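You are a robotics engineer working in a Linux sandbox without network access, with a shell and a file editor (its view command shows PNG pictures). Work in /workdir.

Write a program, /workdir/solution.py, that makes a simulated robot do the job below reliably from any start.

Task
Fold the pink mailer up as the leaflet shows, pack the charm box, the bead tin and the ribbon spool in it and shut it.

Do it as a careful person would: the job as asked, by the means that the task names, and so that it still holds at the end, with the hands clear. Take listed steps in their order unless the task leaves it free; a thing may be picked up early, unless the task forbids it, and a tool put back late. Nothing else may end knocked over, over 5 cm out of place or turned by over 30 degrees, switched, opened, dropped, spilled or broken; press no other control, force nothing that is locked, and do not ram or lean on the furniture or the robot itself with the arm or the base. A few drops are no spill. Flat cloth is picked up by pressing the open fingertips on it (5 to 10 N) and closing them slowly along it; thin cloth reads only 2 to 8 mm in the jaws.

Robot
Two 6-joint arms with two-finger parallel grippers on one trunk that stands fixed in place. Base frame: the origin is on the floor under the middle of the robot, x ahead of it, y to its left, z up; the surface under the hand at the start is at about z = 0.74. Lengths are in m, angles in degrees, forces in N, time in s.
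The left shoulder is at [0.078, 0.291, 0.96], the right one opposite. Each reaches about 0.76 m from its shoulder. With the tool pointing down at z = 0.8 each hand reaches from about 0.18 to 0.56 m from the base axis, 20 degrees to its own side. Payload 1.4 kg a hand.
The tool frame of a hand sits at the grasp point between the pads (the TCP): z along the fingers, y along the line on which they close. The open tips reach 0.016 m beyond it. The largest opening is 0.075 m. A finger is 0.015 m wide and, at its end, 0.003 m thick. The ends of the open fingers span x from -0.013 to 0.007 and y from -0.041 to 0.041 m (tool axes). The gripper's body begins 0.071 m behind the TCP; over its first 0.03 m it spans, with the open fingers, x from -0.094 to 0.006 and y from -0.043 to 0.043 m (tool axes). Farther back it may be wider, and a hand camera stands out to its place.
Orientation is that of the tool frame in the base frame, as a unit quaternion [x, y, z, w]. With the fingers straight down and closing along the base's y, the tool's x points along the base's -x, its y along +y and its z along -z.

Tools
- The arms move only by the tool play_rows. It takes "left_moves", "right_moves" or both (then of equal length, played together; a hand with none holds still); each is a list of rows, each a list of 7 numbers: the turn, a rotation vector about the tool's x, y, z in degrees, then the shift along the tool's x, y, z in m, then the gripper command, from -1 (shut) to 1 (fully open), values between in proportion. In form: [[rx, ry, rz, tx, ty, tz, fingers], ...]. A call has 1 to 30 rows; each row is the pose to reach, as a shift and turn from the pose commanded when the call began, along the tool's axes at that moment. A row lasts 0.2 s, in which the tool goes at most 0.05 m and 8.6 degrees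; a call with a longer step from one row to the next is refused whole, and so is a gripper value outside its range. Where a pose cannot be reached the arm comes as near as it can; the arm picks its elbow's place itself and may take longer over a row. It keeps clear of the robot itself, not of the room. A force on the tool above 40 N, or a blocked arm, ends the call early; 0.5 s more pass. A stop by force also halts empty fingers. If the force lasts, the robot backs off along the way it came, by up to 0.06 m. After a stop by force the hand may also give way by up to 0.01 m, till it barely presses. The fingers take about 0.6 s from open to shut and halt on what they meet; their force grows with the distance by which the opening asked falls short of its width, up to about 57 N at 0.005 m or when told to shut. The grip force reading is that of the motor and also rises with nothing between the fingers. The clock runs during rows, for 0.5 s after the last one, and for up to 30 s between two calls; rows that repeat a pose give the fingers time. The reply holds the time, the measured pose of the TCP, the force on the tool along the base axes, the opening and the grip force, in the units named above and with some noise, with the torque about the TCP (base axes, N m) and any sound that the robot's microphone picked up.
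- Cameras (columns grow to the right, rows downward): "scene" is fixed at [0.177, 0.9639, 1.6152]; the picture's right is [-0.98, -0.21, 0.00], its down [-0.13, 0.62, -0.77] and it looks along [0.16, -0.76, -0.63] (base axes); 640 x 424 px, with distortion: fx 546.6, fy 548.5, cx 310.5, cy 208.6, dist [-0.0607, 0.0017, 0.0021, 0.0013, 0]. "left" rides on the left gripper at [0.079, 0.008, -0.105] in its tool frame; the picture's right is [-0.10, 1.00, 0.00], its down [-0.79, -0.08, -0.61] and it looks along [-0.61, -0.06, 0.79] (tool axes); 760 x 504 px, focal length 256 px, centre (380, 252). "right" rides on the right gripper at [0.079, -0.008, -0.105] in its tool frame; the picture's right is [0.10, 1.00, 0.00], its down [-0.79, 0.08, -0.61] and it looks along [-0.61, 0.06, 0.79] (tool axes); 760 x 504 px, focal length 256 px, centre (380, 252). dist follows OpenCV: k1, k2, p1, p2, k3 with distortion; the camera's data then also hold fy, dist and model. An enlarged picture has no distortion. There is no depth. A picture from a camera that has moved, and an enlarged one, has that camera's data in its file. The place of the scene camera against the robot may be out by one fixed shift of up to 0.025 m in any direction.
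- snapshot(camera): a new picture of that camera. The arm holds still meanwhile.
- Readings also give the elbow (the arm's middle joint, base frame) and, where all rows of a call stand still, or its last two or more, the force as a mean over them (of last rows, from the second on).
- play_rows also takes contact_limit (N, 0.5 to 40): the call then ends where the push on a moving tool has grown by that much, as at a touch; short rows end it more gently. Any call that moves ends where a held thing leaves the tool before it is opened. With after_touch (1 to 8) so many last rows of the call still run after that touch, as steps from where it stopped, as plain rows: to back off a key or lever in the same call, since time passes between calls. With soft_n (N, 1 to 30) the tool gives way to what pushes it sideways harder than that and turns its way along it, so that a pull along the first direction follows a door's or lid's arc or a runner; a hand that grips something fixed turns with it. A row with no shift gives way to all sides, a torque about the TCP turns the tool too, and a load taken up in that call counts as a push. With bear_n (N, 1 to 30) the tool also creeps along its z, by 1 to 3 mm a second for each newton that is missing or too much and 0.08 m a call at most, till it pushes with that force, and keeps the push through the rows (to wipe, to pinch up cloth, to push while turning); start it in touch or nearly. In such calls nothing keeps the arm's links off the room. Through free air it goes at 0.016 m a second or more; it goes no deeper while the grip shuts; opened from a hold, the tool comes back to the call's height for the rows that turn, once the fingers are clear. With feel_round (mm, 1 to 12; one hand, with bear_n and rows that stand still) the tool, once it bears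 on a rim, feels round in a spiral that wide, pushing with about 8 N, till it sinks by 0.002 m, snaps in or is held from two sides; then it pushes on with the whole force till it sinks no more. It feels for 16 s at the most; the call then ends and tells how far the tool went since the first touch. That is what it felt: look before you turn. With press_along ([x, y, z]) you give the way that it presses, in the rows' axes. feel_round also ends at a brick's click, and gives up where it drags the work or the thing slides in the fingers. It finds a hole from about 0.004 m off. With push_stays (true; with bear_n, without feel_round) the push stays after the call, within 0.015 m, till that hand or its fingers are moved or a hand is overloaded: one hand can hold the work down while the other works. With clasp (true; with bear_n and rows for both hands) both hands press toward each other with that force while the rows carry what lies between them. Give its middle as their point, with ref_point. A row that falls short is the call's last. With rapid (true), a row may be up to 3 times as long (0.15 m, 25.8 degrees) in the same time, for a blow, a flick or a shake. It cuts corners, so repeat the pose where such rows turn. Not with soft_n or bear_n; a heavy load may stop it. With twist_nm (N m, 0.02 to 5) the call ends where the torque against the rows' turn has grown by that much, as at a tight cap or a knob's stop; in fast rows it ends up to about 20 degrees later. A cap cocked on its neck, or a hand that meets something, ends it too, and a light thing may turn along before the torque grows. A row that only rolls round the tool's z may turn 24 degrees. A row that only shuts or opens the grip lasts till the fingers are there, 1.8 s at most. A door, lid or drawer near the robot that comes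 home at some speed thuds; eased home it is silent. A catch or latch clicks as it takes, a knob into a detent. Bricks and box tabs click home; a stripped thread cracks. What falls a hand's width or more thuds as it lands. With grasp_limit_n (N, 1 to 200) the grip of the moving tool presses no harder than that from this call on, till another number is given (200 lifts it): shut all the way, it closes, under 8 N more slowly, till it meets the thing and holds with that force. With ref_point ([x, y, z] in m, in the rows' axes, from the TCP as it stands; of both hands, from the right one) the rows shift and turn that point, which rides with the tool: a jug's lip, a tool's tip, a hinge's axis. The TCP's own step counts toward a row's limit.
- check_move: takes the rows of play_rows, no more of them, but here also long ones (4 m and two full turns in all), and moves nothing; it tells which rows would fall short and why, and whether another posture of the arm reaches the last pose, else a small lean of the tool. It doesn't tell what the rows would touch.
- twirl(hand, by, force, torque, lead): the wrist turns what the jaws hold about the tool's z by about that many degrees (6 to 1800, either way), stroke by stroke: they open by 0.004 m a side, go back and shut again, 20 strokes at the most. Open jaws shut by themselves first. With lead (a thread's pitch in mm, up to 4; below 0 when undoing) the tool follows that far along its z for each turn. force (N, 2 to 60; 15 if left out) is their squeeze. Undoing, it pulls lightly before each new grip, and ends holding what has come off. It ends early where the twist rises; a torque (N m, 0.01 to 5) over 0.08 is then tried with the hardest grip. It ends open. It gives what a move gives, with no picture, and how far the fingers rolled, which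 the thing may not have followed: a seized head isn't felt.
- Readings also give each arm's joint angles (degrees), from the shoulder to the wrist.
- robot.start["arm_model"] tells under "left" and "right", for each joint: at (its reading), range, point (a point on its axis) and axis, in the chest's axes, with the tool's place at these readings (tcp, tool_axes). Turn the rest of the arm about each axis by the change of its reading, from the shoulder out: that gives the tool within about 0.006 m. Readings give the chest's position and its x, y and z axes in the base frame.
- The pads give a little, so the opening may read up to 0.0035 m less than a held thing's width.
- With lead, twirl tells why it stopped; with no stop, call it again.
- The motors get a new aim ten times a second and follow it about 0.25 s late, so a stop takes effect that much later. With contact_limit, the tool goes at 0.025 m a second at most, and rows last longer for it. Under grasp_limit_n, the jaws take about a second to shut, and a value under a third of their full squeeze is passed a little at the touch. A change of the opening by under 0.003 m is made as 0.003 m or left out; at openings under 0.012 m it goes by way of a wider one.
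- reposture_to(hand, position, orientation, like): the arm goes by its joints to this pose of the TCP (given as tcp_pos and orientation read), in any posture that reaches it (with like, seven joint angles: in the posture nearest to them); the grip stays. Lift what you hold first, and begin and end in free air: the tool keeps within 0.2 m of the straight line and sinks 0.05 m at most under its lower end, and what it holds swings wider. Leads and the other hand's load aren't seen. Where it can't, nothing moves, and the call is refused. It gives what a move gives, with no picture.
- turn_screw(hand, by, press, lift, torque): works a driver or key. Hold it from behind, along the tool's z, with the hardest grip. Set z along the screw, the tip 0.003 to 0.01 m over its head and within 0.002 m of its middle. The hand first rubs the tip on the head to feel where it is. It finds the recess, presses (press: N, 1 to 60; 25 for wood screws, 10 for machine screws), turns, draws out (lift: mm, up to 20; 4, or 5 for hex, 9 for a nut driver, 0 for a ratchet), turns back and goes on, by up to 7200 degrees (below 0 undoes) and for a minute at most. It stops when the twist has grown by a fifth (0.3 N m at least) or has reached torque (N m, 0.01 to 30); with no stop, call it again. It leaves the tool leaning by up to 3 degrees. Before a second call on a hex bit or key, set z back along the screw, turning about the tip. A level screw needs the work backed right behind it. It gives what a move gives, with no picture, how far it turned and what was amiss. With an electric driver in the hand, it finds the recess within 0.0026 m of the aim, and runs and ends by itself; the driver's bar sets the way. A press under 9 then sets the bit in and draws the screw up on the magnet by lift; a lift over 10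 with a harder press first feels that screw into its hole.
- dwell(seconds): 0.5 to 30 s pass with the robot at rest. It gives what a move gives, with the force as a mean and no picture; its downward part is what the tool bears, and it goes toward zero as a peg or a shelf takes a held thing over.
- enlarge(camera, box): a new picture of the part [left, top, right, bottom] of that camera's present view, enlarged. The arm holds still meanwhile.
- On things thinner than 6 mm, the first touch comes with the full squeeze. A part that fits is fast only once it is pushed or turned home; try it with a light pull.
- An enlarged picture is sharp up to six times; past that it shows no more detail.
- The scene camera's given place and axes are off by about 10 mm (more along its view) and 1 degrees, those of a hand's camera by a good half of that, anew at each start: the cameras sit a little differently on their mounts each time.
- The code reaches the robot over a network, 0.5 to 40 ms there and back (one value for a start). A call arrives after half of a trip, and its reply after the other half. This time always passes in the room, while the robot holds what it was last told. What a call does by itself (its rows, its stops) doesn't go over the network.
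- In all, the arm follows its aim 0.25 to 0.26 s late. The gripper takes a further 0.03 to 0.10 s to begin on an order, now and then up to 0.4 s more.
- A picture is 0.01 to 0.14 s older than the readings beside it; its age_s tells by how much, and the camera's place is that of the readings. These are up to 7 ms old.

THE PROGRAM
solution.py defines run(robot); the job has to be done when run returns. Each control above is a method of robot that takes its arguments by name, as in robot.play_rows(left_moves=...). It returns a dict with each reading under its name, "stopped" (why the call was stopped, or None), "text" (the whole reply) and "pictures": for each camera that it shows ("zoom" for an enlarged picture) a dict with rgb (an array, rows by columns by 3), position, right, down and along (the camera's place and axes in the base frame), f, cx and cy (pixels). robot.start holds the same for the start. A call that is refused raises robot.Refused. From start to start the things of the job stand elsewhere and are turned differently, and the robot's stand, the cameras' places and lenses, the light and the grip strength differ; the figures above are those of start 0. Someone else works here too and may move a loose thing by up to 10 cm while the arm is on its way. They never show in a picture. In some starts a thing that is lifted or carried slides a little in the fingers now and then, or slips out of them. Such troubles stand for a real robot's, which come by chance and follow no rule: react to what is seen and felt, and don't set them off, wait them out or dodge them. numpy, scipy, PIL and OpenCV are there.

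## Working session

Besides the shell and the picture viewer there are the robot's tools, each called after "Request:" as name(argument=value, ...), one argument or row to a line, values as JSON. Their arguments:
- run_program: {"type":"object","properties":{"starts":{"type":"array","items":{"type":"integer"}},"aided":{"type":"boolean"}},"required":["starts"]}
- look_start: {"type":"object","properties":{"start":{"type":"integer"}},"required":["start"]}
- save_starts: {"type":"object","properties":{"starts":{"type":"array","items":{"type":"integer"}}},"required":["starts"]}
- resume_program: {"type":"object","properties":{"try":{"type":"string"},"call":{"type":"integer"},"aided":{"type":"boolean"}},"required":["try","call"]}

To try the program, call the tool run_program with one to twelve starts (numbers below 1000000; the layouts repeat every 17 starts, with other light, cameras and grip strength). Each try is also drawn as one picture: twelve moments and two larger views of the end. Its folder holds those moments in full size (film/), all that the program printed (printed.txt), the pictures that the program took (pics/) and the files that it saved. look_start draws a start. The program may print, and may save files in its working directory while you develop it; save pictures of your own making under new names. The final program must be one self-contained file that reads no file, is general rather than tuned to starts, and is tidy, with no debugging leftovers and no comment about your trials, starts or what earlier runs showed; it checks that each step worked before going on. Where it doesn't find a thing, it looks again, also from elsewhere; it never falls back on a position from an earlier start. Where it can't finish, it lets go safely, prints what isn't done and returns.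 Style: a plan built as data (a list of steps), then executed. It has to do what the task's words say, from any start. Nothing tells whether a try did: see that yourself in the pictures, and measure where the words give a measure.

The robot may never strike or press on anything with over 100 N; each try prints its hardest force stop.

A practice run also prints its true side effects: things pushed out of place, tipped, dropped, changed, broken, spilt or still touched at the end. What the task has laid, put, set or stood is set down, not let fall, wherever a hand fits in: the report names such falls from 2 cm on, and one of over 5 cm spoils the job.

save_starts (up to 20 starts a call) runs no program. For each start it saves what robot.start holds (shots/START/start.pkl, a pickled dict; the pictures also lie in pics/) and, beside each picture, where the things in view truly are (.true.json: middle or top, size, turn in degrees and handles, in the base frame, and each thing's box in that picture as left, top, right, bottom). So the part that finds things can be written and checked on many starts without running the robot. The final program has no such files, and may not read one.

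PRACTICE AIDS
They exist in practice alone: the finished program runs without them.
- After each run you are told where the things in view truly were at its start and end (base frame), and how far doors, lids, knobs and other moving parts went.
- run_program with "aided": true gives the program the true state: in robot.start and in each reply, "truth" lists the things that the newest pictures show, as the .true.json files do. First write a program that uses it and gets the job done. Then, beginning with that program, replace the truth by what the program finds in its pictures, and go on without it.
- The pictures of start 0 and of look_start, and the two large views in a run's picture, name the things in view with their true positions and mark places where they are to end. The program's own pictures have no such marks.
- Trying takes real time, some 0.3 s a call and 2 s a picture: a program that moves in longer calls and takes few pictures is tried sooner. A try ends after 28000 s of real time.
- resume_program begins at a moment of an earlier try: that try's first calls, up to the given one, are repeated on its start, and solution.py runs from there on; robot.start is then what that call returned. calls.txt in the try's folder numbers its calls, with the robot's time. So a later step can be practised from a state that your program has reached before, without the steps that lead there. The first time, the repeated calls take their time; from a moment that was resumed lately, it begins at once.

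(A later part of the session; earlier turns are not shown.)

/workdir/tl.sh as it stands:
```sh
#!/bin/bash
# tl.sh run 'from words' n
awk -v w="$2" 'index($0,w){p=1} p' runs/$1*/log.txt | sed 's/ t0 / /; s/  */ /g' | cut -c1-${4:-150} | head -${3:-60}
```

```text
truly, parts that move: pink mailer front wall turns from 90 (shut) to 0 (open) degrees: 0 at the start, -0.5 to 146.2 on the way, 89.2 at the end; pink mailer left front ear turns from 90 (shut) to 0 (open) degrees: -0 at the start, -22.9 to 167.6 on the way, 89.5 at the end; pink mailer left outer wall turns from 90 (shut) to 0 (open) degrees: -0 at the start, -0 to 90.7 on the way, 89.6 at the end; pink mailer left wall top turns from 90 (shut) to 0 (open) degrees: 0 at the start, 0 to 99.1 on the way, 93.9 at the end; pink mailer left inner wall turns from 90 (shut) to 0 (open) degrees: 0 at the start, 0 to 109.2 on the way, 85.4 at the end; pink mailer right front ear turns from 90 (shut) to 0 (open) degrees: -0 at the start, -22.9 to 172 on the way, 89.5 at the end; pink mailer back wall turns from 90 (shut) to 0 (open) degrees: -0 at the start, -0 to 146 on the way, 91.2 at the end; pink mailer left back ear turns from 90 (shut) to 0 (open) degrees: 0 at the start, -22.8 to 172 on the way, 89.5 at the end
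The mailer is folded, packed and shut.

start 105: the program ran to its end; ended at 948 s after 991 calls; force stops 0; side effects: none; picture: runs/102_start105/film.png
truly, at the start (base frame, m): pink mailer middle [0.344, -0.135, 0.741], turned -83.0 degrees; charm box middle [0.335, 0.172, 0.752], turned -99.0 degrees; pink mailer inside top [0.348, -0.134, 0.743], turned -83.0 degrees; bead tin middle [0.422, 0.152, 0.752], turned -113.0 degrees; ribbon spool middle [0.51, 0.132, 0.752], turned -88.0 degrees; pink mailer back wall middle [0.434, -0.124, 0.741], turned to -0.0 degrees (shut 90.0, open 0.0); pink mailer right outer wall middle [0.36, -0.259, 0.741], turned to -0.0 degrees (shut 90.0, open 0.0); pink mailer front wall middle [0.255, -0.146, 0.741], turned to 0.0 degrees (shut 90.0, open 0.0); pink mailer right back ear middle [0.447, -0.239, 0.741], turned to 0.0 degrees (shut 90.0, open 0.0); pink mailer right wall top middle [0.364, -0.293, 0.741], turned to 0.0 degrees (shut 90.0, open 0.0); pink mailer right front ear middle [0.27, -0.261, 0.741], turned to -0.0 degrees (shut 90.0, open 0.0); pink mailer left outer wall middle [0.329, -0.011, 0.741], turned to -0.0 degrees (shut 90.0, open 0.0); pink mailer left back ear middle [0.419, -0.008, 0.741], turned to 0.0 degrees (shut 90.0, open 0.0); pink mailer right inner wall middle [0.368, -0.327, 0.741], turned to 0.0 degrees (shut 90.0, open 0.0); pink mailer lid middle [0.523, -0.113, 0.741], turned to -0.0 degrees (shut 90.0, open 0.0); pink mailer left front ear middle [0.242, -0.03, 0.741], turned to -0.0 degrees (shut 90.0, open 0.0)
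truly, at the end (base frame, m): pink mailer middle [0.469, -0.081, 0.741], turned -99.0 degrees; pink mailer left wall top middle [0.484, 0.008, 0.804], turned to 93.9 degrees (shut 90.0, open 0.0); pink mailer right wall top middle [0.455, -0.17, 0.805], turned to 80.8 degrees (shut 90.0, open 0.0); pink mailer left lid wing middle [0.483, 0.0, 0.779], turned to 89.0 degrees (shut 90.0, open 0.0); pink mailer left front ear middle [0.451, 0.013, 0.772], turned to 89.5 degrees (shut 90.0, open 0.0); pink mailer left outer wall middle [0.484, 0.011, 0.773], turned to 89.6 degrees (shut 90.0, open 0.0); pink mailer right lid wing middle [0.457, -0.162, 0.779], turned to 89.0 degrees (shut 90.0, open 0.0); pink mailer left inner wall middle [0.483, 0.004, 0.773], turned to 85.5 degrees (shut 90.0, open 0.0); pink mailer right outer wall middle [0.454, -0.173, 0.773], turned to 89.6 degrees (shut 90.0, open 0.0); pink mailer right inner wall middle [0.456, -0.166, 0.775], turned to 98.4 degrees (shut 90.0, open 0.0); pink mailer right front ear middle [0.422, -0.165, 0.772], turned to 89.5 degrees (shut 90.0, open 0.0); pink mailer lid middle [0.47, -0.081, 0.802], turned to 91.1 degrees (shut 90.0, open 0.0); order tray middle [0.422, 0.152, 0.744], turned -103.0 degrees; pink mailer front wall middle [0.411, -0.072, 0.773], turned to 89.2 degrees (shut 90.0, open 0.0); pink mailer tuck flap middle [0.414, -0.072, 0.772], turned to 88.5 degrees (shut 90.0, open 0.0); pink mailer back wall middle [0.527, -0.09, 0.773], turned to 91.2 degrees (shut 90.0, open 0.0)
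truly, parts that move: pink mailer back wall turns from 90 (shut) to 0 (open) degrees: -0 at the start, -0 to 144.2 on the way, 91.2 at the end; pink mailer right outer wall turns from 90 (shut) to 0 (open) degrees: -0 at the start, -0 to 90.8 on the way, 89.6 at the end; pink mailer front wall turns from 90 (shut) to 0 (open) degrees: 0 at the start, -1 to 146.8 on the way, 89.2 at the end; pink mailer right back ear turns from 90 (shut) to 0 (open) degrees: 0 at the start, -18.1 to 172 on the way, 89.5 at the end; pink mailer right wall top turns from 90 (shut) to 0 (open) degrees: 0 at the start, 0 to 98.8 on the way, 80.8 at the end; pink mailer right front ear turns from 90 (shut) to 0 (open) degrees: -0 at the start, -24.5 to 172 on the way, 89.5 at the end; pink mailer left outer wall turns from 90 (shut) to 0 (open) degrees: -0 at the start, -0 to 90.7 on the way, 89.6 at the end; pink mailer left back ear turns from 90 (shut) to 0 (open) degrees: 0 at the start, -18.1 to 170.5 on the way, 89.5 at the end
The mailer is folded, packed and shut.

start 107: the program ran to its end; ended at 882 s after 937 calls; force stops 0; side effects: none; picture: runs/102_start107/film.png
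truly, at the start (base frame, m): pink mailer middle [0.421, -0.225, 0.741], turned -114.0 degrees; charm box middle [0.601, 0.13, 0.752], turned 104.0 degrees; pink mailer inside top [0.425, -0.227, 0.743], turned -114.0 degrees; bead tin middle [0.512, 0.115, 0.752], turned 90.0 degrees; ribbon spool middle [0.423, 0.099, 0.752], turned 115.0 degrees; pink mailer front wall middle [0.338, -0.189, 0.741], turned to 0.0 degrees (shut 90.0, open 0.0); pink mailer right front ear middle [0.293, -0.296, 0.741], turned to -0.0 degrees (shut 90.0, open 0.0); pink mailer right outer wall middle [0.371, -0.34, 0.741], turned to -0.0 degrees (shut 90.0, open 0.0); pink mailer left front ear middle [0.386, -0.083, 0.741], turned to -0.0 degrees (shut 90.0, open 0.0); order tray middle [0.512, 0.115, 0.744], turned 100.0 degrees; pink mailer right wall top middle [0.357, -0.372, 0.741], turned to 0.0 degrees (shut 90.0, open 0.0); pink mailer left outer wall middle [0.471, -0.111, 0.741], turned to -0.0 degrees (shut 90.0, open 0.0); pink mailer back wall middle [0.504, -0.262, 0.741], turned to -0.0 degrees (shut 90.0, open 0.0); pink mailer right inner wall middle [0.343, -0.403, 0.741], turned to 0.0 degrees (shut 90.0, open 0.0); pink mailer right back ear middle [0.456, -0.368, 0.741], turned to 0.0 degrees (shut 90.0, open 0.0); pink mailer left wall top middle [0.485, -0.079, 0.741], turned to 0.0 degrees (shut 90.0, open 0.0)
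truly, at the end (base frame, m): pink mailer middle [0.471, -0.096, 0.741], turned -100.0 degrees; pink mailer right wall top middle [0.455, -0.185, 0.805], turned to 81.8 degrees (shut 90.0, open 0.0); pink mailer left wall top middle [0.487, -0.007, 0.804], turned to 93.9 degrees (shut 90.0, open 0.0); pink mailer left front ear middle [0.455, -0.002, 0.772], turned to 89.5 degrees (shut 90.0, open 0.0); pink mailer left lid wing middle [0.487, -0.015, 0.779], turned to 89.0 degrees (shut 90.0, open 0.0); pink mailer right lid wing middle [0.457, -0.177, 0.779], turned to 89.0 degrees (shut 90.0, open 0.0); pink mailer left outer wall middle [0.488, -0.004, 0.773], turned to 89.6 degrees (shut 90.0, open 0.0); pink mailer right outer wall middle [0.454, -0.188, 0.773], turned to 89.6 degrees (shut 90.0, open 0.0); pink mailer right inner wall middle [0.456, -0.181, 0.774], turned to 97.5 degrees (shut 90.0, open 0.0); pink mailer left inner wall middle [0.487, -0.011, 0.773], turned to 85.5 degrees (shut 90.0, open 0.0); pink mailer right front ear middle [0.422, -0.179, 0.772], turned to 89.5 degrees (shut 90.0, open 0.0); pink mailer lid middle [0.472, -0.096, 0.802], turned to 91.1 degrees (shut 90.0, open 0.0); order tray middle [0.512, 0.115, 0.744], turned 100.0 degrees; pink mailer front wall middle [0.413, -0.086, 0.773], turned to 89.2 degrees (shut 90.0, open 0.0); pink mailer tuck flap middle [0.416, -0.086, 0.772], turned to 88.5 degrees (shut 90.0, open 0.0); pink mailer back wall middle [0.529, -0.107, 0.773], turned to 91.2 degrees (shut 90.0, open 0.0)
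truly, parts that move: pink mailer front wall turns from 90 (shut) to 0 (open) degrees: 0 at the start, -1 to 146.7 on the way, 89.2 at the end; pink mailer right front ear turns from 90 (shut) to 0 (open) degrees: -0 at the start, -24.2 to 172 on the way, 89.5 at the end; pink mailer right outer wall turns from 90 (shut) to 0 (open) degrees: -0 at the start, -0 to 90.7 on the way, 89.6 at the end; pink mailer left front ear turns from 90 (shut) to 0 (open) degrees: -0 at the start, -24.2 to 172 on the way, 89.5 at the end; pink mailer right wall top turns from 90 (shut) to 0 (open) degrees: 0 at the start, 0 to 99 on the way, 81.8 at the end; pink mailer left outer wall turns from 90 (shut) to 0 (open) degrees: -0 at the start, -0 to 90.7 on the way, 89.6 at the end; pink mailer back wall turns from 90 (shut) to 0 (open) degrees: -0 at the start, -0 to 146.5 on the way, 91.2 at the end; pink mailer right inner wall turns from 90 (shut) to 0 (open) degrees: 0 at the start, 0 to 109.5 on the way, 97.5 at the end
The mailer is folded, packed and shut.

start 109: the program ran to its end; ended at 871 s after 946 calls; force stops 0; side effects: none; picture: runs/102_start109/film.png
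truly, at the start (base frame, m): pink mailer middle [0.389, -0.14, 0.741], turned -85.0 degrees; charm box middle [0.302, 0.163, 0.752], turned -80.0 degrees; pink mailer inside top [0.393, -0.139, 0.743], turned -85.0 degrees; bead tin middle [0.392, 0.172, 0.752], turned -94.0 degrees; ribbon spool middle [0.481, 0.182, 0.752], turned -69.0 degrees; order tray middle [0.392, 0.172, 0.744], turned -84.0 degrees; pink mailer front wall middle [0.299, -0.148, 0.741], turned to 0.0 degrees (shut 90.0, open 0.0); pink mailer left front ear middle [0.289, -0.032, 0.741], turned to -0.0 degrees (shut 90.0, open 0.0); pink mailer left outer wall middle [0.377, -0.015, 0.741], turned to -0.0 degrees (shut 90.0, open 0.0); pink mailer left wall top middle [0.374, 0.02, 0.741], turned to 0.0 degrees (shut 90.0, open 0.0); pink mailer left inner wall middle [0.371, 0.054, 0.741], turned to 0.0 degrees (shut 90.0, open 0.0); pink mailer back wall middle [0.479, -0.131, 0.741], turned to -0.0 degrees (shut 90.0, open 0.0); pink mailer right front ear middle [0.31, -0.264, 0.741], turned to -0.0 degrees (shut 90.0, open 0.0); pink mailer left back ear middle [0.467, -0.016, 0.741], turned to 0.0 degrees (shut 90.0, open 0.0); pink mailer right outer wall middle [0.4, -0.264, 0.741], turned to -0.0 degrees (shut 90.0, open 0.0); pink mailer right wall top middle [0.403, -0.299, 0.741], turned to 0.0 degrees (shut 90.0, open 0.0)
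truly, at the end (base frame, m): pink mailer middle [0.474, -0.093, 0.741], turned -101.0 degrees; pink mailer right wall top middle [0.457, -0.182, 0.805], turned to 82.0 degrees (shut 90.0, open 0.0); pink mailer left wall top middle [0.491, -0.005, 0.804], turned to 94.4 degrees (shut 90.0, open 0.0); pink mailer right lid wing middle [0.459, -0.175, 0.779], turned to 89.0 degrees (shut 90.0, open 0.0); pink mailer right outer wall middle [0.457, -0.185, 0.773], turned to 89.6 degrees (shut 90.0, open 0.0); pink mailer right inner wall middle [0.458, -0.178, 0.774], turned to 97.3 degrees (shut 90.0, open 0.0); pink mailer right front ear middle [0.425, -0.176, 0.772], turned to 89.5 degrees (shut 90.0, open 0.0); pink mailer lid middle [0.475, -0.094, 0.802], turned to 91.1 degrees (shut 90.0, open 0.0); pink mailer left front ear middle [0.459, 0.001, 0.772], turned to 89.5 degrees (shut 90.0, open 0.0); pink mailer left lid wing middle [0.49, -0.013, 0.779], turned to 89.0 degrees (shut 90.0, open 0.0); pink mailer left outer wall middle [0.492, -0.002, 0.773], turned to 89.6 degrees (shut 90.0, open 0.0); pink mailer left inner wall middle [0.491, -0.009, 0.773], turned to 85.0 degrees (shut 90.0, open 0.0); pink mailer back wall middle [0.532, -0.104, 0.773], turned to 91.2 degrees (shut 90.0, open 0.0); pink mailer tuck flap middle [0.419, -0.083, 0.772], turned to 88.5 degrees (shut 90.0, open 0.0); pink mailer front wall middle [0.416, -0.082, 0.773], turned to 89.2 degrees (shut 90.0, open 0.0); order tray middle [0.392, 0.172, 0.744], turned -84.0 degrees
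truly, parts that move: pink mailer front wall turns from 90 (shut) to 0 (open) degrees: 0 at the start, -0.7 to 146.8 on the way, 89.2 at the end; pink mailer left front ear turns from 90 (shut) to 0 (open) degrees: -0 at the start, -24.4 to 172 on the way, 89.5 at the end; pink mailer left outer wall turns from 90 (shut) to 0 (open) degrees: -0 at the start, -0 to 90.7 on the way, 89.6 at the end; pink mailer left wall top turns from 90 (shut) to 0 (open) degrees: 0 at the start, -0.1 to 99 on the way, 94.4 at the end; pink mailer left inner wall turns from 90 (shut) to 0 (open) degrees: 0 at the start, 0 to 99.8 on the way, 85 at the end; pink mailer back wall turns from 90 (shut) to 0 (open) degrees: -0 at the start, -0 to 146.1 on the way, 91.2 at the end; pink mailer right front ear turns from 90 (shut) to 0 (open) degrees: -0 at the start, -24.4 to 172 on the way, 89.5 at the end; pink mailer left back ear turns from 90 (shut) to 0 (open) degrees: 0 at the start, -22.9 to 170.5 on the way, 89.5 at the end
The mailer is folded, packed and shut.

start 111: the program ran to its end; ended at 911 s after 976 calls; force stops 0; side effects: none; picture: runs/102_start111/film.png
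truly, at the start (base frame, m): pink mailer middle [0.285, -0.196, 0.741], turned -85.0 degrees; charm box middle [0.269, 0.191, 0.752], turned -101.0 degrees; pink mailer inside top [0.289, -0.195, 0.743], turned -85.0 degrees; bead tin middle [0.356, 0.168, 0.752], turned -115.0 degrees; ribbon spool middle [0.443, 0.145, 0.752], turned -90.0 degrees; pink mailer left outer wall middle [0.275, -0.071, 0.741], turned to -0.0 degrees (shut 90.0, open 0.0); order tray middle [0.356, 0.168, 0.744], turned -105.0 degrees; pink mailer left back ear middle [0.365, -0.073, 0.741], turned to 0.0 degrees (shut 90.0, open 0.0); pink mailer left wall top middle [0.272, -0.036, 0.741], turned to 0.0 degrees (shut 90.0, open 0.0); pink mailer back wall middle [0.375, -0.189, 0.741], turned to -0.0 degrees (shut 90.0, open 0.0); pink mailer left front ear middle [0.187, -0.087, 0.741], turned to -0.0 degrees (shut 90.0, open 0.0); pink mailer left inner wall middle [0.27, -0.002, 0.741], turned to 0.0 degrees (shut 90.0, open 0.0); pink mailer front wall middle [0.195, -0.203, 0.741], turned to 0.0 degrees (shut 90.0, open 0.0); pink mailer left lid wing middle [0.456, -0.076, 0.741], turned to 0.0 degrees (shut 90.0, open 0.0); pink mailer lid middle [0.464, -0.182, 0.741], turned to -0.0 degrees (shut 90.0, open 0.0); pink mailer right back ear middle [0.383, -0.304, 0.741], turned to 0.0 degrees (shut 90.0, open 0.0)
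truly, at the end (base frame, m): pink mailer middle [0.467, -0.092, 0.741], turned -102.0 degrees; pink mailer left wall top middle [0.486, -0.004, 0.804], turned to 93.9 degrees (shut 90.0, open 0.0); pink mailer right wall top middle [0.447, -0.18, 0.805], turned to 80.8 degrees (shut 90.0, open 0.0); pink mailer left lid wing middle [0.485, -0.011, 0.779], turned to 89.0 degrees (shut 90.0, open 0.0); pink mailer left front ear middle [0.454, 0.004, 0.772], turned to 89.5 degrees (shut 90.0, open 0.0); pink mailer left outer wall middle [0.487, 0.0, 0.773], turned to 89.6 degrees (shut 90.0, open 0.0); pink mailer left inner wall middle [0.485, -0.007, 0.773], turned to 85.5 degrees (shut 90.0, open 0.0); pink mailer right lid wing middle [0.449, -0.172, 0.779], turned to 89.0 degrees (shut 90.0, open 0.0); pink mailer right outer wall middle [0.447, -0.183, 0.773], turned to 89.6 degrees (shut 90.0, open 0.0); pink mailer lid middle [0.467, -0.092, 0.802], turned to 91.1 degrees (shut 90.0, open 0.0); pink mailer right inner wall middle [0.448, -0.176, 0.775], turned to 98.5 degrees (shut 90.0, open 0.0); pink mailer right front ear middle [0.415, -0.173, 0.772], turned to 89.5 degrees (shut 90.0, open 0.0); pink mailer front wall middle [0.409, -0.079, 0.773], turned to 89.2 degrees (shut 90.0, open 0.0); pink mailer tuck flap middle [0.412, -0.08, 0.772], turned to 88.5 degrees (shut 90.0, open 0.0); pink mailer back wall middle [0.524, -0.104, 0.773], turned to 91.2 degrees (shut 90.0, open 0.0); order tray middle [0.356, 0.168, 0.744], turned -105.0 degrees
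truly, parts that move: pink mailer left outer wall turns from 90 (shut) to 0 (open) degrees: -0 at the start, -0 to 90.7 on the way, 89.6 at the end; pink mailer left back ear turns from 90 (shut) to 0 (open) degrees: 0 at the start, -26.4 to 166.9 on the way, 89.6 at the end; pink mailer left wall top turns from 90 (shut) to 0 (open) degrees: 0 at the start, 0 to 98.9 on the way, 93.9 at the end; pink mailer back wall turns from 90 (shut) to 0 (open) degrees: -0 at the start, -0 to 147.3 on the way, 91.2 at the end; pink mailer left front ear turns from 90 (shut) to 0 (open) degrees: -0 at the start, -23 to 172 on the way, 89.5 at the end; pink mailer left inner wall turns from 90 (shut) to 0 (open) degrees: 0 at the start, 0 to 111.3 on the way, 85.5 at the end; pink mailer front wall turns from 90 (shut) to 0 (open) degrees: 0 at the start, -0.3 to 146.3 on the way, 89.2 at the end; pink mailer left lid wing turns from 90 (shut) to 0 (open) degrees: 0 at the start, -1.4 to 92.5 on the way, 89 at the end
The mailer is folded, packed and shut.

start 119: the program ran to its end; ended at 859 s after 911 calls; force stops 0; side effects: none; picture: runs/102_start119/film.png
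truly, at the start (base frame, m): pink mailer middle [0.296, -0.157, 0.741], turned -98.0 degrees; charm box middle [0.282, 0.217, 0.752], turned -81.0 degrees; pink mailer inside top [0.3, -0.157, 0.743], turned -98.0 degrees; bead tin middle [0.372, 0.225, 0.752], turned -95.0 degrees; ribbon spool middle [0.461, 0.233, 0.752], turned -70.0 degrees; order tray middle [0.372, 0.225, 0.744], turned -85.0 degrees; pink mailer left outer wall middle [0.313, -0.033, 0.741], turned to -0.0 degrees (shut 90.0, open 0.0); pink mailer left front ear middle [0.223, -0.03, 0.741], turned to -0.0 degrees (shut 90.0, open 0.0); pink mailer front wall middle [0.207, -0.145, 0.741], turned to 0.0 degrees (shut 90.0, open 0.0); pink mailer left wall top middle [0.317, 0.002, 0.741], turned to 0.0 degrees (shut 90.0, open 0.0); pink mailer left inner wall middle [0.322, 0.036, 0.741], turned to 0.0 degrees (shut 90.0, open 0.0); pink mailer left back ear middle [0.4, -0.053, 0.741], turned to 0.0 degrees (shut 90.0, open 0.0); pink mailer back wall middle [0.386, -0.169, 0.741], turned to -0.0 degrees (shut 90.0, open 0.0); pink mailer right front ear middle [0.192, -0.26, 0.741], turned to -0.0 degrees (shut 90.0, open 0.0); pink mailer right outer wall middle [0.28, -0.28, 0.741], turned to -0.0 degrees (shut 90.0, open 0.0); pink mailer right back ear middle [0.369, -0.283, 0.741], turned to 0.0 degrees (shut 90.0, open 0.0)
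truly, at the end (base frame, m): pink mailer middle [0.479, -0.091, 0.741], turned -103.0 degrees; ribbon spool middle [0.466, -0.135, 0.759], turned -172.0 degrees; pink mailer right wall top middle [0.458, -0.178, 0.805], turned to 81.9 degrees (shut 90.0, open 0.0); pink mailer left wall top middle [0.499, -0.003, 0.804], turned to 94.8 degrees (shut 90.0, open 0.0); pink mailer right lid wing middle [0.461, -0.171, 0.779], turned to 89.0 degrees (shut 90.0, open 0.0); pink mailer right outer wall middle [0.458, -0.182, 0.773], turned to 89.6 degrees (shut 90.0, open 0.0); pink mailer right inner wall middle [0.459, -0.175, 0.774], turned to 97.4 degrees (shut 90.0, open 0.0); pink mailer left front ear middle [0.467, 0.005, 0.772], turned to 89.5 degrees (shut 90.0, open 0.0); pink mailer right front ear middle [0.426, -0.171, 0.772], turned to 89.5 degrees (shut 90.0, open 0.0); pink mailer left lid wing middle [0.498, -0.01, 0.779], turned to 88.1 degrees (shut 90.0, open 0.0); pink mailer left outer wall middle [0.5, 0.0, 0.773], turned to 89.6 degrees (shut 90.0, open 0.0); pink mailer left inner wall middle [0.499, -0.006, 0.773], turned to 85.4 degrees (shut 90.0, open 0.0); pink mailer lid middle [0.479, -0.091, 0.802], turned to 91.1 degrees (shut 90.0, open 0.0); pink mailer front wall middle [0.421, -0.077, 0.773], turned to 89.2 degrees (shut 90.0, open 0.0); pink mailer back wall middle [0.536, -0.104, 0.773], turned to 91.2 degrees (shut 90.0, open 0.0); pink mailer tuck flap middle [0.424, -0.078, 0.772], turned to 88.5 degrees (shut 90.0, open 0.0)
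truly, parts that move: pink mailer left outer wall turns from 90 (shut) to 0 (open) degrees: -0 at the start, -0 to 90.7 on the way, 89.6 at the end; pink mailer left front ear turns from 90 (shut) to 0 (open) degrees: -0 at the start, -23 to 170.2 on the way, 89.5 at the end; pink mailer front wall turns from 90 (shut) to 0 (open) degrees: 0 at the start, -0.8 to 146.3 on the way, 89.2 at the end; pink mailer left wall top turns from 90 (shut) to 0 (open) degrees: 0 at the start, 0 to 99 on the way, 94.8 at the end; pink mailer left inner wall turns from 90 (shut) to 0 (open) degrees: 0 at the start, 0 to 100 on the way, 85.4 at the end; pink mailer left back ear turns from 90 (shut) to 0 (open) degrees: 0 at the start, -19.4 to 168.5 on the way, 89.5 at the end; pink mailer back wall turns from 90 (shut) to 0 (open) degrees: -0 at the start, -0 to 144.7 on the way, 91.2 at the end; pink mailer right front ear turns from 90 (shut) to 0 (open) degrees: -0 at the start, -23 to 172 on the way, 89.5 at the end
The mailer is folded, packed and shut.

start 120: the program ran to its end; ended at 901 s after 977 calls; force stops 0; side effects: none; picture: runs/102_start120/film.png
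truly, at the start (base frame, m): pink mailer middle [0.409, -0.252, 0.741], turned -63.0 degrees; charm box middle [0.377, 0.102, 0.752], turned -81.0 degrees; pink mailer inside top [0.412, -0.25, 0.743], turned -63.0 degrees; bead tin middle [0.466, 0.11, 0.752], turned -95.0 degrees; ribbon spool middle [0.556, 0.118, 0.752], turned -70.0 degrees; pink mailer front wall middle [0.328, -0.293, 0.741], turned to 0.0 degrees (shut 90.0, open 0.0); pink mailer left front ear middle [0.276, -0.189, 0.741], turned to -0.0 degrees (shut 90.0, open 0.0); pink mailer left outer wall middle [0.352, -0.14, 0.741], turned to -0.0 degrees (shut 90.0, open 0.0); pink mailer left wall top middle [0.336, -0.109, 0.741], turned to 0.0 degrees (shut 90.0, open 0.0); pink mailer left inner wall middle [0.321, -0.079, 0.741], turned to 0.0 degrees (shut 90.0, open 0.0); pink mailer right front ear middle [0.382, -0.396, 0.741], turned to -0.0 degrees (shut 90.0, open 0.0); pink mailer back wall middle [0.489, -0.211, 0.741], turned to -0.0 degrees (shut 90.0, open 0.0); pink mailer left back ear middle [0.436, -0.108, 0.741], turned to 0.0 degrees (shut 90.0, open 0.0); pink mailer right outer wall middle [0.465, -0.363, 0.741], turned to -0.0 degrees (shut 90.0, open 0.0); pink mailer right wall top middle [0.481, -0.395, 0.741], turned to 0.0 degrees (shut 90.0, open 0.0); pink mailer right back ear middle [0.541, -0.315, 0.741], turned to 0.0 degrees (shut 90.0, open 0.0)
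truly, at the end (base frame, m): pink mailer middle [0.473, -0.088, 0.742], turned -102.0 degrees; pink mailer right wall top middle [0.454, -0.176, 0.805], turned to 81.3 degrees (shut 90.0, open 0.0); pink mailer left wall top middle [0.492, 0.001, 0.804], turned to 94.9 degrees (shut 90.0, open 0.0); pink mailer right lid wing middle [0.456, -0.168, 0.779], turned to 89.0 degrees (shut 90.0, open 0.0); pink mailer left front ear middle [0.46, 0.007, 0.772], turned to 89.5 degrees (shut 90.0, open 0.0); pink mailer left lid wing middle [0.491, -0.007, 0.779], turned to 88.1 degrees (shut 90.0, open 0.0); pink mailer right outer wall middle [0.454, -0.179, 0.773], turned to 89.6 degrees (shut 90.0, open 0.0); pink mailer right inner wall middle [0.455, -0.172, 0.775], turned to 98.0 degrees (shut 90.0, open 0.0); pink mailer left outer wall middle [0.493, 0.004, 0.773], turned to 89.6 degrees (shut 90.0, open 0.0); pink mailer left inner wall middle [0.492, -0.003, 0.773], turned to 85.4 degrees (shut 90.0, open 0.0); pink mailer right front ear middle [0.422, -0.169, 0.772], turned to 89.5 degrees (shut 90.0, open 0.0); pink mailer lid middle [0.473, -0.088, 0.802], turned to 91.1 degrees (shut 90.0, open 0.0); order tray middle [0.466, 0.11, 0.744], turned -85.0 degrees; pink mailer front wall middle [0.415, -0.075, 0.773], turned to 89.2 degrees (shut 90.0, open 0.0); pink mailer tuck flap middle [0.418, -0.076, 0.772], turned to 88.5 degrees (shut 90.0, open 0.0); pink mailer back wall middle [0.53, -0.1, 0.773], turned to 91.2 degrees (shut 90.0, open 0.0)
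truly, parts that move: pink mailer front wall turns from 90 (shut) to 0 (open) degrees: 0 at the start, -0.9 to 145.9 on the way, 89.2 at the end; pink mailer left front ear turns from 90 (shut) to 0 (open) degrees: -0 at the start, -22 to 166.7 on the way, 89.5 at the end; pink mailer left outer wall turns from 90 (shut) to 0 (open) degrees: -0 at the start, -0 to 90.7 on the way, 89.6 at the end; pink mailer left wall top turns from 90 (shut) to 0 (open) degrees: 0 at the start, 0 to 98.9 on the way, 94.9 at the end; pink mailer left inner wall turns from 90 (shut) to 0 (open) degrees: 0 at the start, 0 to 109.9 on the way, 85.4 at the end; pink mailer right front ear turns from 90 (shut) to 0 (open) degrees: -0 at the start, -22 to 172 on the way, 89.5 at the end; pink mailer back wall turns from 90 (shut) to 0 (open) degrees: -0 at the start, -0 to 142.5 on the way, 91.2 at the end; pink mailer left back ear turns from 90 (shut) to 0 (open) degrees: 0 at the start, -13.5 to 172 on the way, 89.5 at the end
The mailer is folded, packed and shut.

start 121: the program ran to its end; ended at 957 s after 1026 calls; force stops 0; side effects: none; picture: runs/102_start121/film.png
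truly, at the start (base frame, m): pink mailer middle [0.325, -0.088, 0.741], turned -122.0 degrees; charm box middle [0.464, 0.179, 0.752], turned 81.0 degrees; pink mailer inside top [0.329, -0.09, 0.743], turned -122.0 degrees; bead tin middle [0.376, 0.199, 0.752], turned 67.0 degrees; ribbon spool middle [0.289, 0.22, 0.752], turned 92.0 degrees; pink mailer front wall middle [0.249, -0.041, 0.741], turned to 0.0 degrees (shut 90.0, open 0.0); order tray middle [0.376, 0.199, 0.744], turned 77.0 degrees; pink mailer left front ear middle [0.311, 0.057, 0.741], turned to -0.0 degrees (shut 90.0, open 0.0); pink mailer right front ear middle [0.188, -0.14, 0.741], turned to -0.0 degrees (shut 90.0, open 0.0); pink mailer left outer wall middle [0.391, 0.018, 0.741], turned to -0.0 degrees (shut 90.0, open 0.0); pink mailer right outer wall middle [0.259, -0.194, 0.741], turned to -0.0 degrees (shut 90.0, open 0.0); pink mailer left inner wall middle [0.428, 0.076, 0.741], turned to 0.0 degrees (shut 90.0, open 0.0); pink mailer back wall middle [0.402, -0.136, 0.741], turned to -0.0 degrees (shut 90.0, open 0.0); pink mailer left wall top middle [0.41, 0.047, 0.741], turned to 0.0 degrees (shut 90.0, open 0.0); pink mailer right wall top middle [0.24, -0.224, 0.741], turned to 0.0 degrees (shut 90.0, open 0.0); pink mailer left back ear middle [0.462, -0.037, 0.741], turned to 0.0 degrees (shut 90.0, open 0.0)
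truly, at the end (base frame, m): pink mailer middle [0.462, -0.087, 0.741], turned -102.0 degrees; pink mailer right wall top middle [0.443, -0.176, 0.805], turned to 81.0 degrees (shut 90.0, open 0.0); pink mailer left wall top middle [0.48, 0.001, 0.804], turned to 94.1 degrees (shut 90.0, open 0.0); pink mailer right lid wing middle [0.445, -0.168, 0.779], turned to 89.0 degrees (shut 90.0, open 0.0); pink mailer right outer wall middle [0.443, -0.179, 0.773], turned to 89.6 degrees (shut 90.0, open 0.0); pink mailer right inner wall middle [0.444, -0.172, 0.775], turned to 98.2 degrees (shut 90.0, open 0.0); pink mailer right front ear middle [0.411, -0.169, 0.772], turned to 89.5 degrees (shut 90.0, open 0.0); pink mailer left front ear middle [0.447, 0.008, 0.772], turned to 89.5 degrees (shut 90.0, open 0.0); pink mailer left lid wing middle [0.479, -0.007, 0.779], turned to 89.0 degrees (shut 90.0, open 0.0); pink mailer left outer wall middle [0.48, 0.004, 0.773], turned to 89.6 degrees (shut 90.0, open 0.0); pink mailer left inner wall middle [0.479, -0.003, 0.773], turned to 85.2 degrees (shut 90.0, open 0.0); pink mailer lid middle [0.462, -0.087, 0.802], turned to 91.1 degrees (shut 90.0, open 0.0); pink mailer back wall middle [0.519, -0.099, 0.773], turned to 91.2 degrees (shut 90.0, open 0.0); pink mailer front wall middle [0.403, -0.075, 0.773], turned to 89.2 degrees (shut 90.0, open 0.0); pink mailer tuck flap middle [0.406, -0.076, 0.772], turned to 88.5 degrees (shut 90.0, open 0.0); order tray middle [0.376, 0.199, 0.744], turned 77.0 degrees
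truly, parts that move: pink mailer front wall turns from 90 (shut) to 0 (open) degrees: 0 at the start, -0.5 to 146.8 on the way, 89.2 at the end; pink mailer left front ear turns from 90 (shut) to 0 (open) degrees: -0 at the start, -24.6 to 172 on the way, 89.5 at the end; pink mailer right front ear turns from 90 (shut) to 0 (open) degrees: -0 at the start, -24.6 to 172 on the way, 89.5 at the end; pink mailer left outer wall turns from 90 (shut) to 0 (open) degrees: -0 at the start, -0 to 90.7 on the way, 89.6 at the end; pink mailer right outer wall turns from 90 (shut) to 0 (open) degrees: -0 at the start, -0 to 90.7 on the way, 89.6 at the end; pink mailer left inner wall turns from 90 (shut) to 0 (open) degrees: 0 at the start, 0 to 99.4 on the way, 85.2 at the end; pink mailer back wall turns from 90 (shut) to 0 (open) degrees: -0 at the start, -0 to 145.1 on the way, 91.2 at the end; pink mailer left wall top turns from 90 (shut) to 0 (open) degrees: 0 at the start, 0 to 99 on the way, 94.1 at the end
The mailer is folded, packed and shut.

start 122: the program ran to its end; ended at 874 s after 923 calls; force stops 0; side effects: none; picture: runs/102_start122/film.png
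truly, at the start (base frame, m): pink mailer middle [0.344, -0.135, 0.741], turned -83.0 degrees; charm box middle [0.335, 0.172, 0.752], turned -99.0 degrees; pink mailer inside top [0.348, -0.134, 0.743], turned -83.0 degrees; bead tin middle [0.422, 0.152, 0.752], turned -113.0 degrees; ribbon spool middle [0.51, 0.132, 0.752], turned -88.0 degrees; order tray middle [0.422, 0.152, 0.744], turned -103.0 degrees; pink mailer left inner wall middle [0.321, 0.058, 0.741], turned to 0.0 degrees (shut 90.0, open 0.0); pink mailer left front ear middle [0.242, -0.03, 0.741], turned to -0.0 degrees (shut 90.0, open 0.0); pink mailer front wall middle [0.255, -0.146, 0.741], turned to 0.0 degrees (shut 90.0, open 0.0); pink mailer left outer wall middle [0.329, -0.011, 0.741], turned to -0.0 degrees (shut 90.0, open 0.0); pink mailer left wall top middle [0.325, 0.024, 0.741], turned to 0.0 degrees (shut 90.0, open 0.0); pink mailer left back ear middle [0.419, -0.008, 0.741], turned to 0.0 degrees (shut 90.0, open 0.0); pink mailer back wall middle [0.434, -0.124, 0.741], turned to -0.0 degrees (shut 90.0, open 0.0); pink mailer right front ear middle [0.27, -0.261, 0.741], turned to -0.0 degrees (shut 90.0, open 0.0); pink mailer left lid wing middle [0.51, -0.008, 0.741], turned to 0.0 degrees (shut 90.0, open 0.0); pink mailer right outer wall middle [0.36, -0.259, 0.741], turned to -0.0 degrees (shut 90.0, open 0.0)
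truly, at the end (base frame, m): pink mailer middle [0.464, -0.085, 0.741], turned -106.0 degrees; pink mailer right wall top middle [0.44, -0.172, 0.805], turned to 81.2 degrees (shut 90.0, open 0.0); pink mailer left wall top middle [0.489, 0.002, 0.804], turned to 94.1 degrees (shut 90.0, open 0.0); pink mailer right lid wing middle [0.443, -0.164, 0.779], turned to 89.0 degrees (shut 90.0, open 0.0); pink mailer right outer wall middle [0.439, -0.175, 0.773], turned to 89.6 degrees (shut 90.0, open 0.0); pink mailer right inner wall middle [0.441, -0.168, 0.775], turned to 98.1 degrees (shut 90.0, open 0.0); pink mailer left lid wing middle [0.487, -0.006, 0.779], turned to 89.0 degrees (shut 90.0, open 0.0); pink mailer left outer wall middle [0.489, 0.005, 0.773], turned to 89.6 degrees (shut 90.0, open 0.0); pink mailer left inner wall middle [0.488, -0.002, 0.773], turned to 85.3 degrees (shut 90.0, open 0.0); pink mailer lid middle [0.465, -0.085, 0.802], turned to 91.1 degrees (shut 90.0, open 0.0); order tray middle [0.422, 0.152, 0.744], turned -103.0 degrees; pink mailer front wall middle [0.407, -0.069, 0.773], turned to 89.2 degrees (shut 90.0, open 0.0); pink mailer tuck flap middle [0.41, -0.07, 0.772], turned to 88.5 degrees (shut 90.0, open 0.0); pink mailer back wall middle [0.521, -0.1, 0.773], turned to 91.2 degrees (shut 90.0, open 0.0); heart block middle [0.51, -0.585, 0.756], turned -82.0 degrees; letter v block middle [0.575, -0.585, 0.756], turned -89.0 degrees
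truly, parts that move: pink mailer left inner wall turns from 90 (shut) to 0 (open) degrees: 0 at the start, 0 to 100.1 on the way, 85.3 at the end; pink mailer left front ear turns from 90 (shut) to 0 (open) degrees: -0 at the start, -24.3 to 171.1 on the way, 89.5 at the end; pink mailer front wall turns from 90 (shut) to 0 (open) degrees: 0 at the start, -0.6 to 146.8 on the way, 89.2 at the end; pink mailer left outer wall turns from 90 (shut) to 0 (open) degrees: -0 at the start, -0 to 90.7 on the way, 89.6 at the end; pink mailer left wall top turns from 90 (shut) to 0 (open) degrees: 0 at the start, 0 to 99.1 on the way, 94.1 at the end; pink mailer left back ear turns from 90 (shut) to 0 (open) degrees: 0 at the start, -16.1 to 168.1 on the way, 89.5 at the end; pink mailer back wall turns from 90 (shut) to 0 (open) degrees: -0 at the start, -0 to 143.5 on the way, 91.2 at the end; pink mailer right front ear turns from 90 (shut) to 0 (open) degrees: -0 at the start, -24.3 to 172 on the way, 89.5 at the end
The mailer is folded, packed and shut.

start 123: the program ran to its end; ended at 227 s after 227 calls; force stops 0; side effects: none; picture: runs/102_start123/film.png
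truly, at the start (base frame, m): pink mailer middle [0.441, -0.286, 0.741], turned -119.0 degrees; charm box middle [0.458, 0.046, 0.752], turned -83.0 degrees; pink mailer inside top [0.444, -0.288, 0.743], turned -119.0 degrees; bead tin middle [0.548, 0.051, 0.752], turned -97.0 degrees; ribbon spool middle [0.638, 0.056, 0.752], turned -72.0 degrees; pink mailer front wall middle [0.362, -0.242, 0.741], turned to 0.0 degrees (shut 90.0, open 0.0); pink mailer right front ear middle [0.307, -0.345, 0.741], turned to -0.0 degrees (shut 90.0, open 0.0); pink mailer right outer wall middle [0.381, -0.395, 0.741], turned to -0.0 degrees (shut 90.0, open 0.0); pink mailer left front ear middle [0.419, -0.141, 0.741], turned to -0.0 degrees (shut 90.0, open 0.0); pink mailer right wall top middle [0.364, -0.426, 0.741], turned to 0.0 degrees (shut 90.0, open 0.0); pink mailer right inner wall middle [0.348, -0.456, 0.741], turned to 0.0 degrees (shut 90.0, open 0.0); pink mailer left outer wall middle [0.501, -0.176, 0.741], turned to -0.0 degrees (shut 90.0, open 0.0); pink mailer back wall middle [0.52, -0.329, 0.741], turned to -0.0 degrees (shut 90.0, open 0.0); pink mailer right back ear middle [0.463, -0.431, 0.741], turned to 0.0 degrees (shut 90.0, open 0.0); pink mailer left wall top middle [0.518, -0.146, 0.741], turned to 0.0 degrees (shut 90.0, open 0.0); pink mailer left inner wall middle [0.534, -0.116, 0.741], turned to 0.0 degrees (shut 90.0, open 0.0)
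truly, at the end (base frame, m): pink mailer middle [0.387, -0.168, 0.741], turned -155.0 degrees; charm box middle [0.458, 0.046, 0.752], turned -83.0 degrees; pink mailer inside top [0.389, -0.171, 0.743], turned -155.0 degrees; bead tin middle [0.548, 0.051, 0.752], turned -97.0 degrees; ribbon spool middle [0.638, 0.056, 0.752], turned -72.0 degrees; pink mailer tuck flap middle [0.475, -0.357, 0.883], turned to -0.0 degrees (shut 90.0, open 0.0); pink mailer right lid wing middle [0.353, -0.345, 0.825], turned to 0.2 degrees (shut 90.0, open 0.0); pink mailer lid middle [0.449, -0.301, 0.824], turned to 0.1 degrees (shut 90.0, open 0.0); pink mailer front wall middle [0.362, -0.112, 0.773], turned to 85.8 degrees (shut 90.0, open 0.0); pink mailer right front ear middle [0.255, -0.157, 0.771], turned to -9.4 degrees (shut 90.0, open 0.0); pink mailer right back ear middle [0.316, -0.29, 0.762], turned to 0.1 degrees (shut 90.0, open 0.0); pink mailer back wall middle [0.422, -0.242, 0.763], turned to 43.4 degrees (shut 90.0, open 0.0); pink mailer left lid wing middle [0.545, -0.257, 0.825], turned to 0.1 degrees (shut 90.0, open 0.0); pink mailer left front ear middle [0.465, -0.06, 0.771], turned to -9.4 degrees (shut 90.0, open 0.0); pink mailer right outer wall middle [0.274, -0.22, 0.742], turned to 0.0 degrees (shut 90.0, open 0.0); pink mailer right wall top middle [0.242, -0.235, 0.742], turned to -0.1 degrees (shut 90.0, open 0.0)
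truly, parts that move: pink mailer front wall turns from 90 (shut) to 0 (open) degrees: 0 at the start, -1.2 to 145.9 on the way, 85.8 at the end; pink mailer right front ear turns from 90 (shut) to 0 (open) degrees: -0 at the start, -21.9 to -0 on the way, -9.4 at the end; pink mailer right outer wall turns from 90 (shut) to 0 (open) degrees: -0 at the start, -0 to 1.5 on the way, 0 at the end; pink mailer left front ear turns from 90 (shut) to 0 (open) degrees: -0 at the start, -21.9 to 6.2 on the way, -9.4 at the end; pink mailer right wall top turns from 90 (shut) to 0 (open) degrees: 0 at the start, -0.1 to 0 on the way, -0.1 at the end; pink mailer right inner wall turns from 90 (shut) to 0 (open) degrees: 0 at the start, 0 to 0 on the way, 0 at the end; pink mailer left outer wall turns from 90 (shut) to 0 (open) degrees: -0 at the start, -0 to 1.5 on the way, 0.4 at the end; pink mailer back wall turns from 90 (shut) to 0 (open) degrees: -0 at the start, -0 to 98.3 on the way, 43.4 at the end
Could not fold the back wall up. Not done: fold the back wall up; fold the right ears in; fold the left ears in; roll the right side wall over and lock it; roll the left side wall over and lock it; pa
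```

```bash
cd /workdir; cp old/solution_101.py solution.py; ./tl.sh 102_start123 '== fold the front wall' 40 230
```

```text
== fold the front wall up #1 call 187 t=183
189 fold_front:125 r[-73 32 144] e[2 0 3] f[-0.7 -0.8 0.9] w39.9 l[-381 459 214] e[4 5 0] f[0.4 0.5 0.2] w0.0 |-2,1,0 t48 
192 fold_front:125 r[-45 55 112] e[2 0 2] f[0.4 0 -0] w39.9 |-2,1,0 t48 
194 fold_front:125 r[-44 55 112] e[2 -1 1] f[-0.3 -0.4 0.7] w2.4 |-1,1,0 t48 
196 fold_front:130 r[-81 152 32] e[-4 5 0] f[-0.8 0.5 -4.3] w2.4 |-55,62,-38 t1 FW=64 BW=44 TIP=0
198 fold_front:136 r[-25 59 20] e[-6 -5 -1] f[-0.9 -0.2 -6.8] w3.1 |7,3,-1 FW=142 RFE=-8 LFE=-8
201 fold_front:138 r[-60 53 35] e[-2 2 0] f[0 -0.3 -1.1] w2.4 |1,-2,-0 FW=86 RFE=-9 LFE=-9
203 fold_front:139 r[-60 54 36] e[-1 1 -2] f[0 0.3 -0.4] w2.4 |1,-2,-0 
205 fold_front:139 r[-60 54 36] e[-1 0 -2] f[0.1 0.4 -0.6] w40.5 |1,-2,-0 
207 fold_front:139 r[-64 22 95] e[-1 0 1] f[-0 -0.1 0.5] w40.5 |1,-2,-0 
 seen (0.372,-0.169,-65.1) FW=124 BW=44 q0.88 1s ERR 1.2,-2.2,0.2 FW=38 RFE=9 LFE=13
== fold the back wall up #1 call 211 t=219
211 hold_front:142 l[-135 -45 282] e[-2 -1 2] f[-0.8 0.1 0.8] w0.0 r[169 -115 273] e[1 -1 -1] f[0.1 0.1 -0.5] w40.5 |-1,2,-0 
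Trouble as it went to fold the back wall up: the left hand cannot reach [0.312 -0.045 0.866]
 seen (0.372,-0.169,-65.3) FW=125 BW=44 LFE=4 q0.86 1s ERR 1.2,-2.1,-0.0 FW=39 RFE=8 LFE=14
== fold the back wall up #2 call 215 t=221
215 hold_front:142 l[-133 -49 283] e[-3 -2 2] f[-0.3 -0.1 -0.3] w39.9 r[171 -119 274] e[1 -1 -2] f[0.2 0.2 -0.8] w40.5 |-1,2,0 
Trouble as it went to fold the back wall up: the left hand cannot reach [0.31 -0.044 0.865]
 seen (0.372,-0.168,-65.3) FW=125 BW=44 LFE=5 q0.87 1s ERR 1.1,-1.8,-0.1 FW=39 RFE=7 LFE=14
== fold the back wall up #3 call 219 t=223
219 hold_front:142 l[-132 -49 283] e[-3 -2 1] f[-0.4 0 -0.1] w39.9 r[171 -119 274] e[1 -1 -2] f[0.2 0.3 -0.9] w40.5 |-1,2,0 
Trouble as it went to fold the back wall up: the left hand cannot reach [0.31 -0.044 0.865]
 seen (0.372,-0.169,-65.4) FW=125 BW=45 LFE=4 q0.88 1s ERR 1.3,-2.2,-0.1 FW=39 RFE=7 LFE=14
== fold the back wall up #4 call 223 t=225
223 hold_front:142 l[-132 -50 283] e[-3 -1 1] f[-0.2 0.1 -0.2] w39.9 r[172 -119 274] e[0 -1 -2] f[0.2 0.4 -1] w40.5 |-1,2,0 
Trouble as it went to fold the back wall up: the left hand cannot reach [0.31 -0.044 0.864]
 seen (0.373,-0.168,-65.2) FW=125 BW=44 q0.86 1s ERR 1.1,-1.7,0.0 FW=39 RFE=7 LFE=13
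Could not fold the back wall up. Not done: fold the back wall up; fold the right ears in; fold the left ears in; roll the right side wall over and lock it; roll the left side wall over and lock it; pack the charm box; pack the bea
```

```bash
cd /workdir; ./tl.sh 102_start115 '== pack the ribbon' 32 130; ./tl.sh 102_start119 '== pack the ribbon' 32 130 | tail -19
```

```text
== pack the ribbon spool #1 call 707 t=666
709 pack:112 r[58 -348 203] e[1 -1 2] f[0.2 -0.4 1.2] w39.9 |3,1,0 
711 look_for:66 l[-90 226 246] e[1 -1 3] f[-0.1 -0.3 2.3] w75.0 |3,1,0 
 ribbon spool q0.96 (0.418,0.199,-3.6) true tilt 0 inbox [39 250 4] err [-2 1 0]
714 pack:118 l[38 253 61] e[1 -1 0] f[0.2 -0.4 -0.1] w75.0 |2,1,0 
 ribbon spool q0.98 (0.421,0.198,-1.8) true tilt 0 inbox [40 250 4] err [1 1 0]
717 take:142 l[41 252 35] e[2 -1 1] f[-0.1 -0.3 0.8] w75.0 |2,1,0 
719 take:142 l[42 253 33] e[2 -2 3] f[-0.8 -0.3 2.4] w75.0 |2,1,0 
721 take:143 l[43 253 9] e[1 -2 2] f[-0.5 -0.3 1.7] w75.0 |2,1,0 
723 take:144 l[42 254 7] e[2 -2 4] f[-1.1 -0.3 3.3] w49.2 |2,1,0 
726 take:149 l[42 253 38] e[1 -1 3] f[-0.9 -0.4 2.3] w49.2 |2,1,0 
728 bear:155 l[-23 232 83] e[2 0 2] f[-0 -0 0.3] w49.2 |2,1,0 
731 bear:155 l[1 -31 86] e[-2 -2 2] f[-0.3 0.1 0.7] w49.2 |2,1,-0 
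734 put_in:167 l[-1 -44 34] e[0 -3 1] f[-0.1 -0.2 0.2] w49.2 |2,1,-0 
736 put_in:168 l[-1 -46 20] e[0 -1 -6] f[0.5 -0.7 -1.7] w49.2 |2,1,-0 
738 put_in:169 l[-1 -46 19] e[0 5 -5] f[0 0.4 -0.3] w49.2 |2,1,-0 
740 put_in:169 l[-1 -43 19] e[0 7 -6] f[0.3 0.4 -1.3] w49.2 |2,1,-0 
742 set_down:179 l[-1 -43 18] e[-1 7 -8] f[0.4 0.2 -2.5] w49.2 |2,1,-0 
744 set_down:180 l[0 -42 19] e[-1 0 -1] f[-0 0.2 -0.3] w49.2 |2,1,-0 
746 set_down:181 l[-1 -41 17] e[1 -2 1] f[-0.1 0.4 0.1] w56.3 |2,1,-0 
748 set_down:183 l[-5 4 91] e[4 -2 3] f[-0.2 0.3 1.3] w56.3 |2,1,-0 
750 put_in:171 l[-7 -3 120] e[-1 -4 2] f[-0.4 -0.3 1.8] w56.3 |2,1,-0 
 seen (0.328,-0.040,-12.0) LID=-21 q0.97 0s ERR -2.3,-1.1,0.2 
 ribbon spool q0.82 (0.316,-0.084,-102.0) [-3 -46] true tilt 22 inbox [-2 -42 12] err [-3 -4 -9]
 charm box q0.88 (0.336,0.008,-102.0) [-2 48] true tilt 0 inbox [-1 49 3] err [-3 -1 0]
 bead tin q0.94 (0.327,-0.037,-102.0) [-1 3] true tilt 0 inbox [-1 2 4] err [-2 -0 -1]
 seen (0.328,-0.039,-11.9) LID=-22 q0.96 0s ERR -2.0,-0.8,0.3 
== bring the box between the hands #1 call 755 t=705
757 hold_side:238 r[-42 -90 108] e[-1 0 1] f[0.1 -0.1 0.1] w33.9 l[-125 352 211] e[2 0 3] f[0.5 -0.2 2.5] w56.3 |2,1,-0 
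760 hold_side:239 r[-33 -90 38] e[2 0 1] f[0.1 -0.3 1.6] w33.9 |2,1,-0 
762 hold_side:240 r[-33 -91 38] e[3 0 2] f[0.1 -0.4 2.1] w8.9 |1,-1,0 
764 hold_side:242 r[-33 -91 38] e[3 1 2] f[0.1 -0.4 0.3] w8.9 |1,-1,0 
708 put_in:167 l[-1 -48 35] e[0 -4 0] f[0.1 -0.5 -0.4] w49.0 |1,1,-0 
710 put_in:168 l[1 -50 20] e[-2 -1 -7] f[0.6 -1 -2.3] w49.1 |1,1,-0 
712 put_in:169 l[0 -51 18] e[-2 5 -4] f[-0 0.3 -0.3] w49.0 |1,2,-0 
714 put_in:169 l[0 -46 18] e[-2 5 -4] f[-0.1 0.3 -0.9] w49.0 |1,2,-0 
716 set_down:179 l[0 -46 16] e[-2 5 -6] f[-0.1 0.3 -1.7] w49.0 |1,2,-0 
718 set_down:180 l[1 -45 17] e[-1 0 -1] f[-0.1 0.1 -0] w49.0 |1,2,-0 
720 set_down:181 l[-1 -44 15] e[1 -2 1] f[-0.1 0.1 0.6] w56.0 |1,2,-0 
722 set_down:183 l[-4 -2 93] e[2 -1 2] f[0.2 -0.4 0] w56.0 |1,2,-0 
724 put_in:171 l[-8 -1 133] e[-1 -2 -1] f[0 -0.2 -0.2] w56.0 |1,1,-0 
 seen (0.329,-0.039,-12.5) LID=-21 q0.97 0s ERR -2.2,-1.1,0.1 
 ribbon spool q0.82 (0.319,-0.083,-102.5) [-1 -46] true tilt 21 inbox [-1 -44 12] err [-3 -2 -9]
 charm box q0.87 (0.338,0.009,-102.5) [-2 48] true tilt 0 inbox [-2 50 3] err [-3 -2 0]
 bead tin q0.93 (0.332,-0.035,-102.5) [2 4] true tilt 0 inbox [3 3 4] err [-3 -0 -1]
 seen (0.330,-0.039,-12.3) LID=-21 q0.97 0s ERR -1.6,-1.5,0.3 
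== bring the box between the hands #1 call 729 t=706
731 hold_side:238 r[-43 -93 107] e[1 2 2] f[-0 -0.1 1.5] w35.5 l[-127 350 214] e[0 0 0] f[0 -0.2 -0.3] w56.0 |2,2,-0 
734 hold_side:239 r[-32 -90 38] e[2 0 2] f[0.2 -0.3 1.9] w35.5 |2,2,-0 
736 hold_side:240 r[-33 -91 37] e[2 0 3] f[-0 -0.6 3.5] w8.8 |1,-0,0 RWT=82
738 hold_side:242 r[-33 -91 37] e[3 0 3] f[-0 -0.7 1.9] w8.8 |1,-0,0 
```

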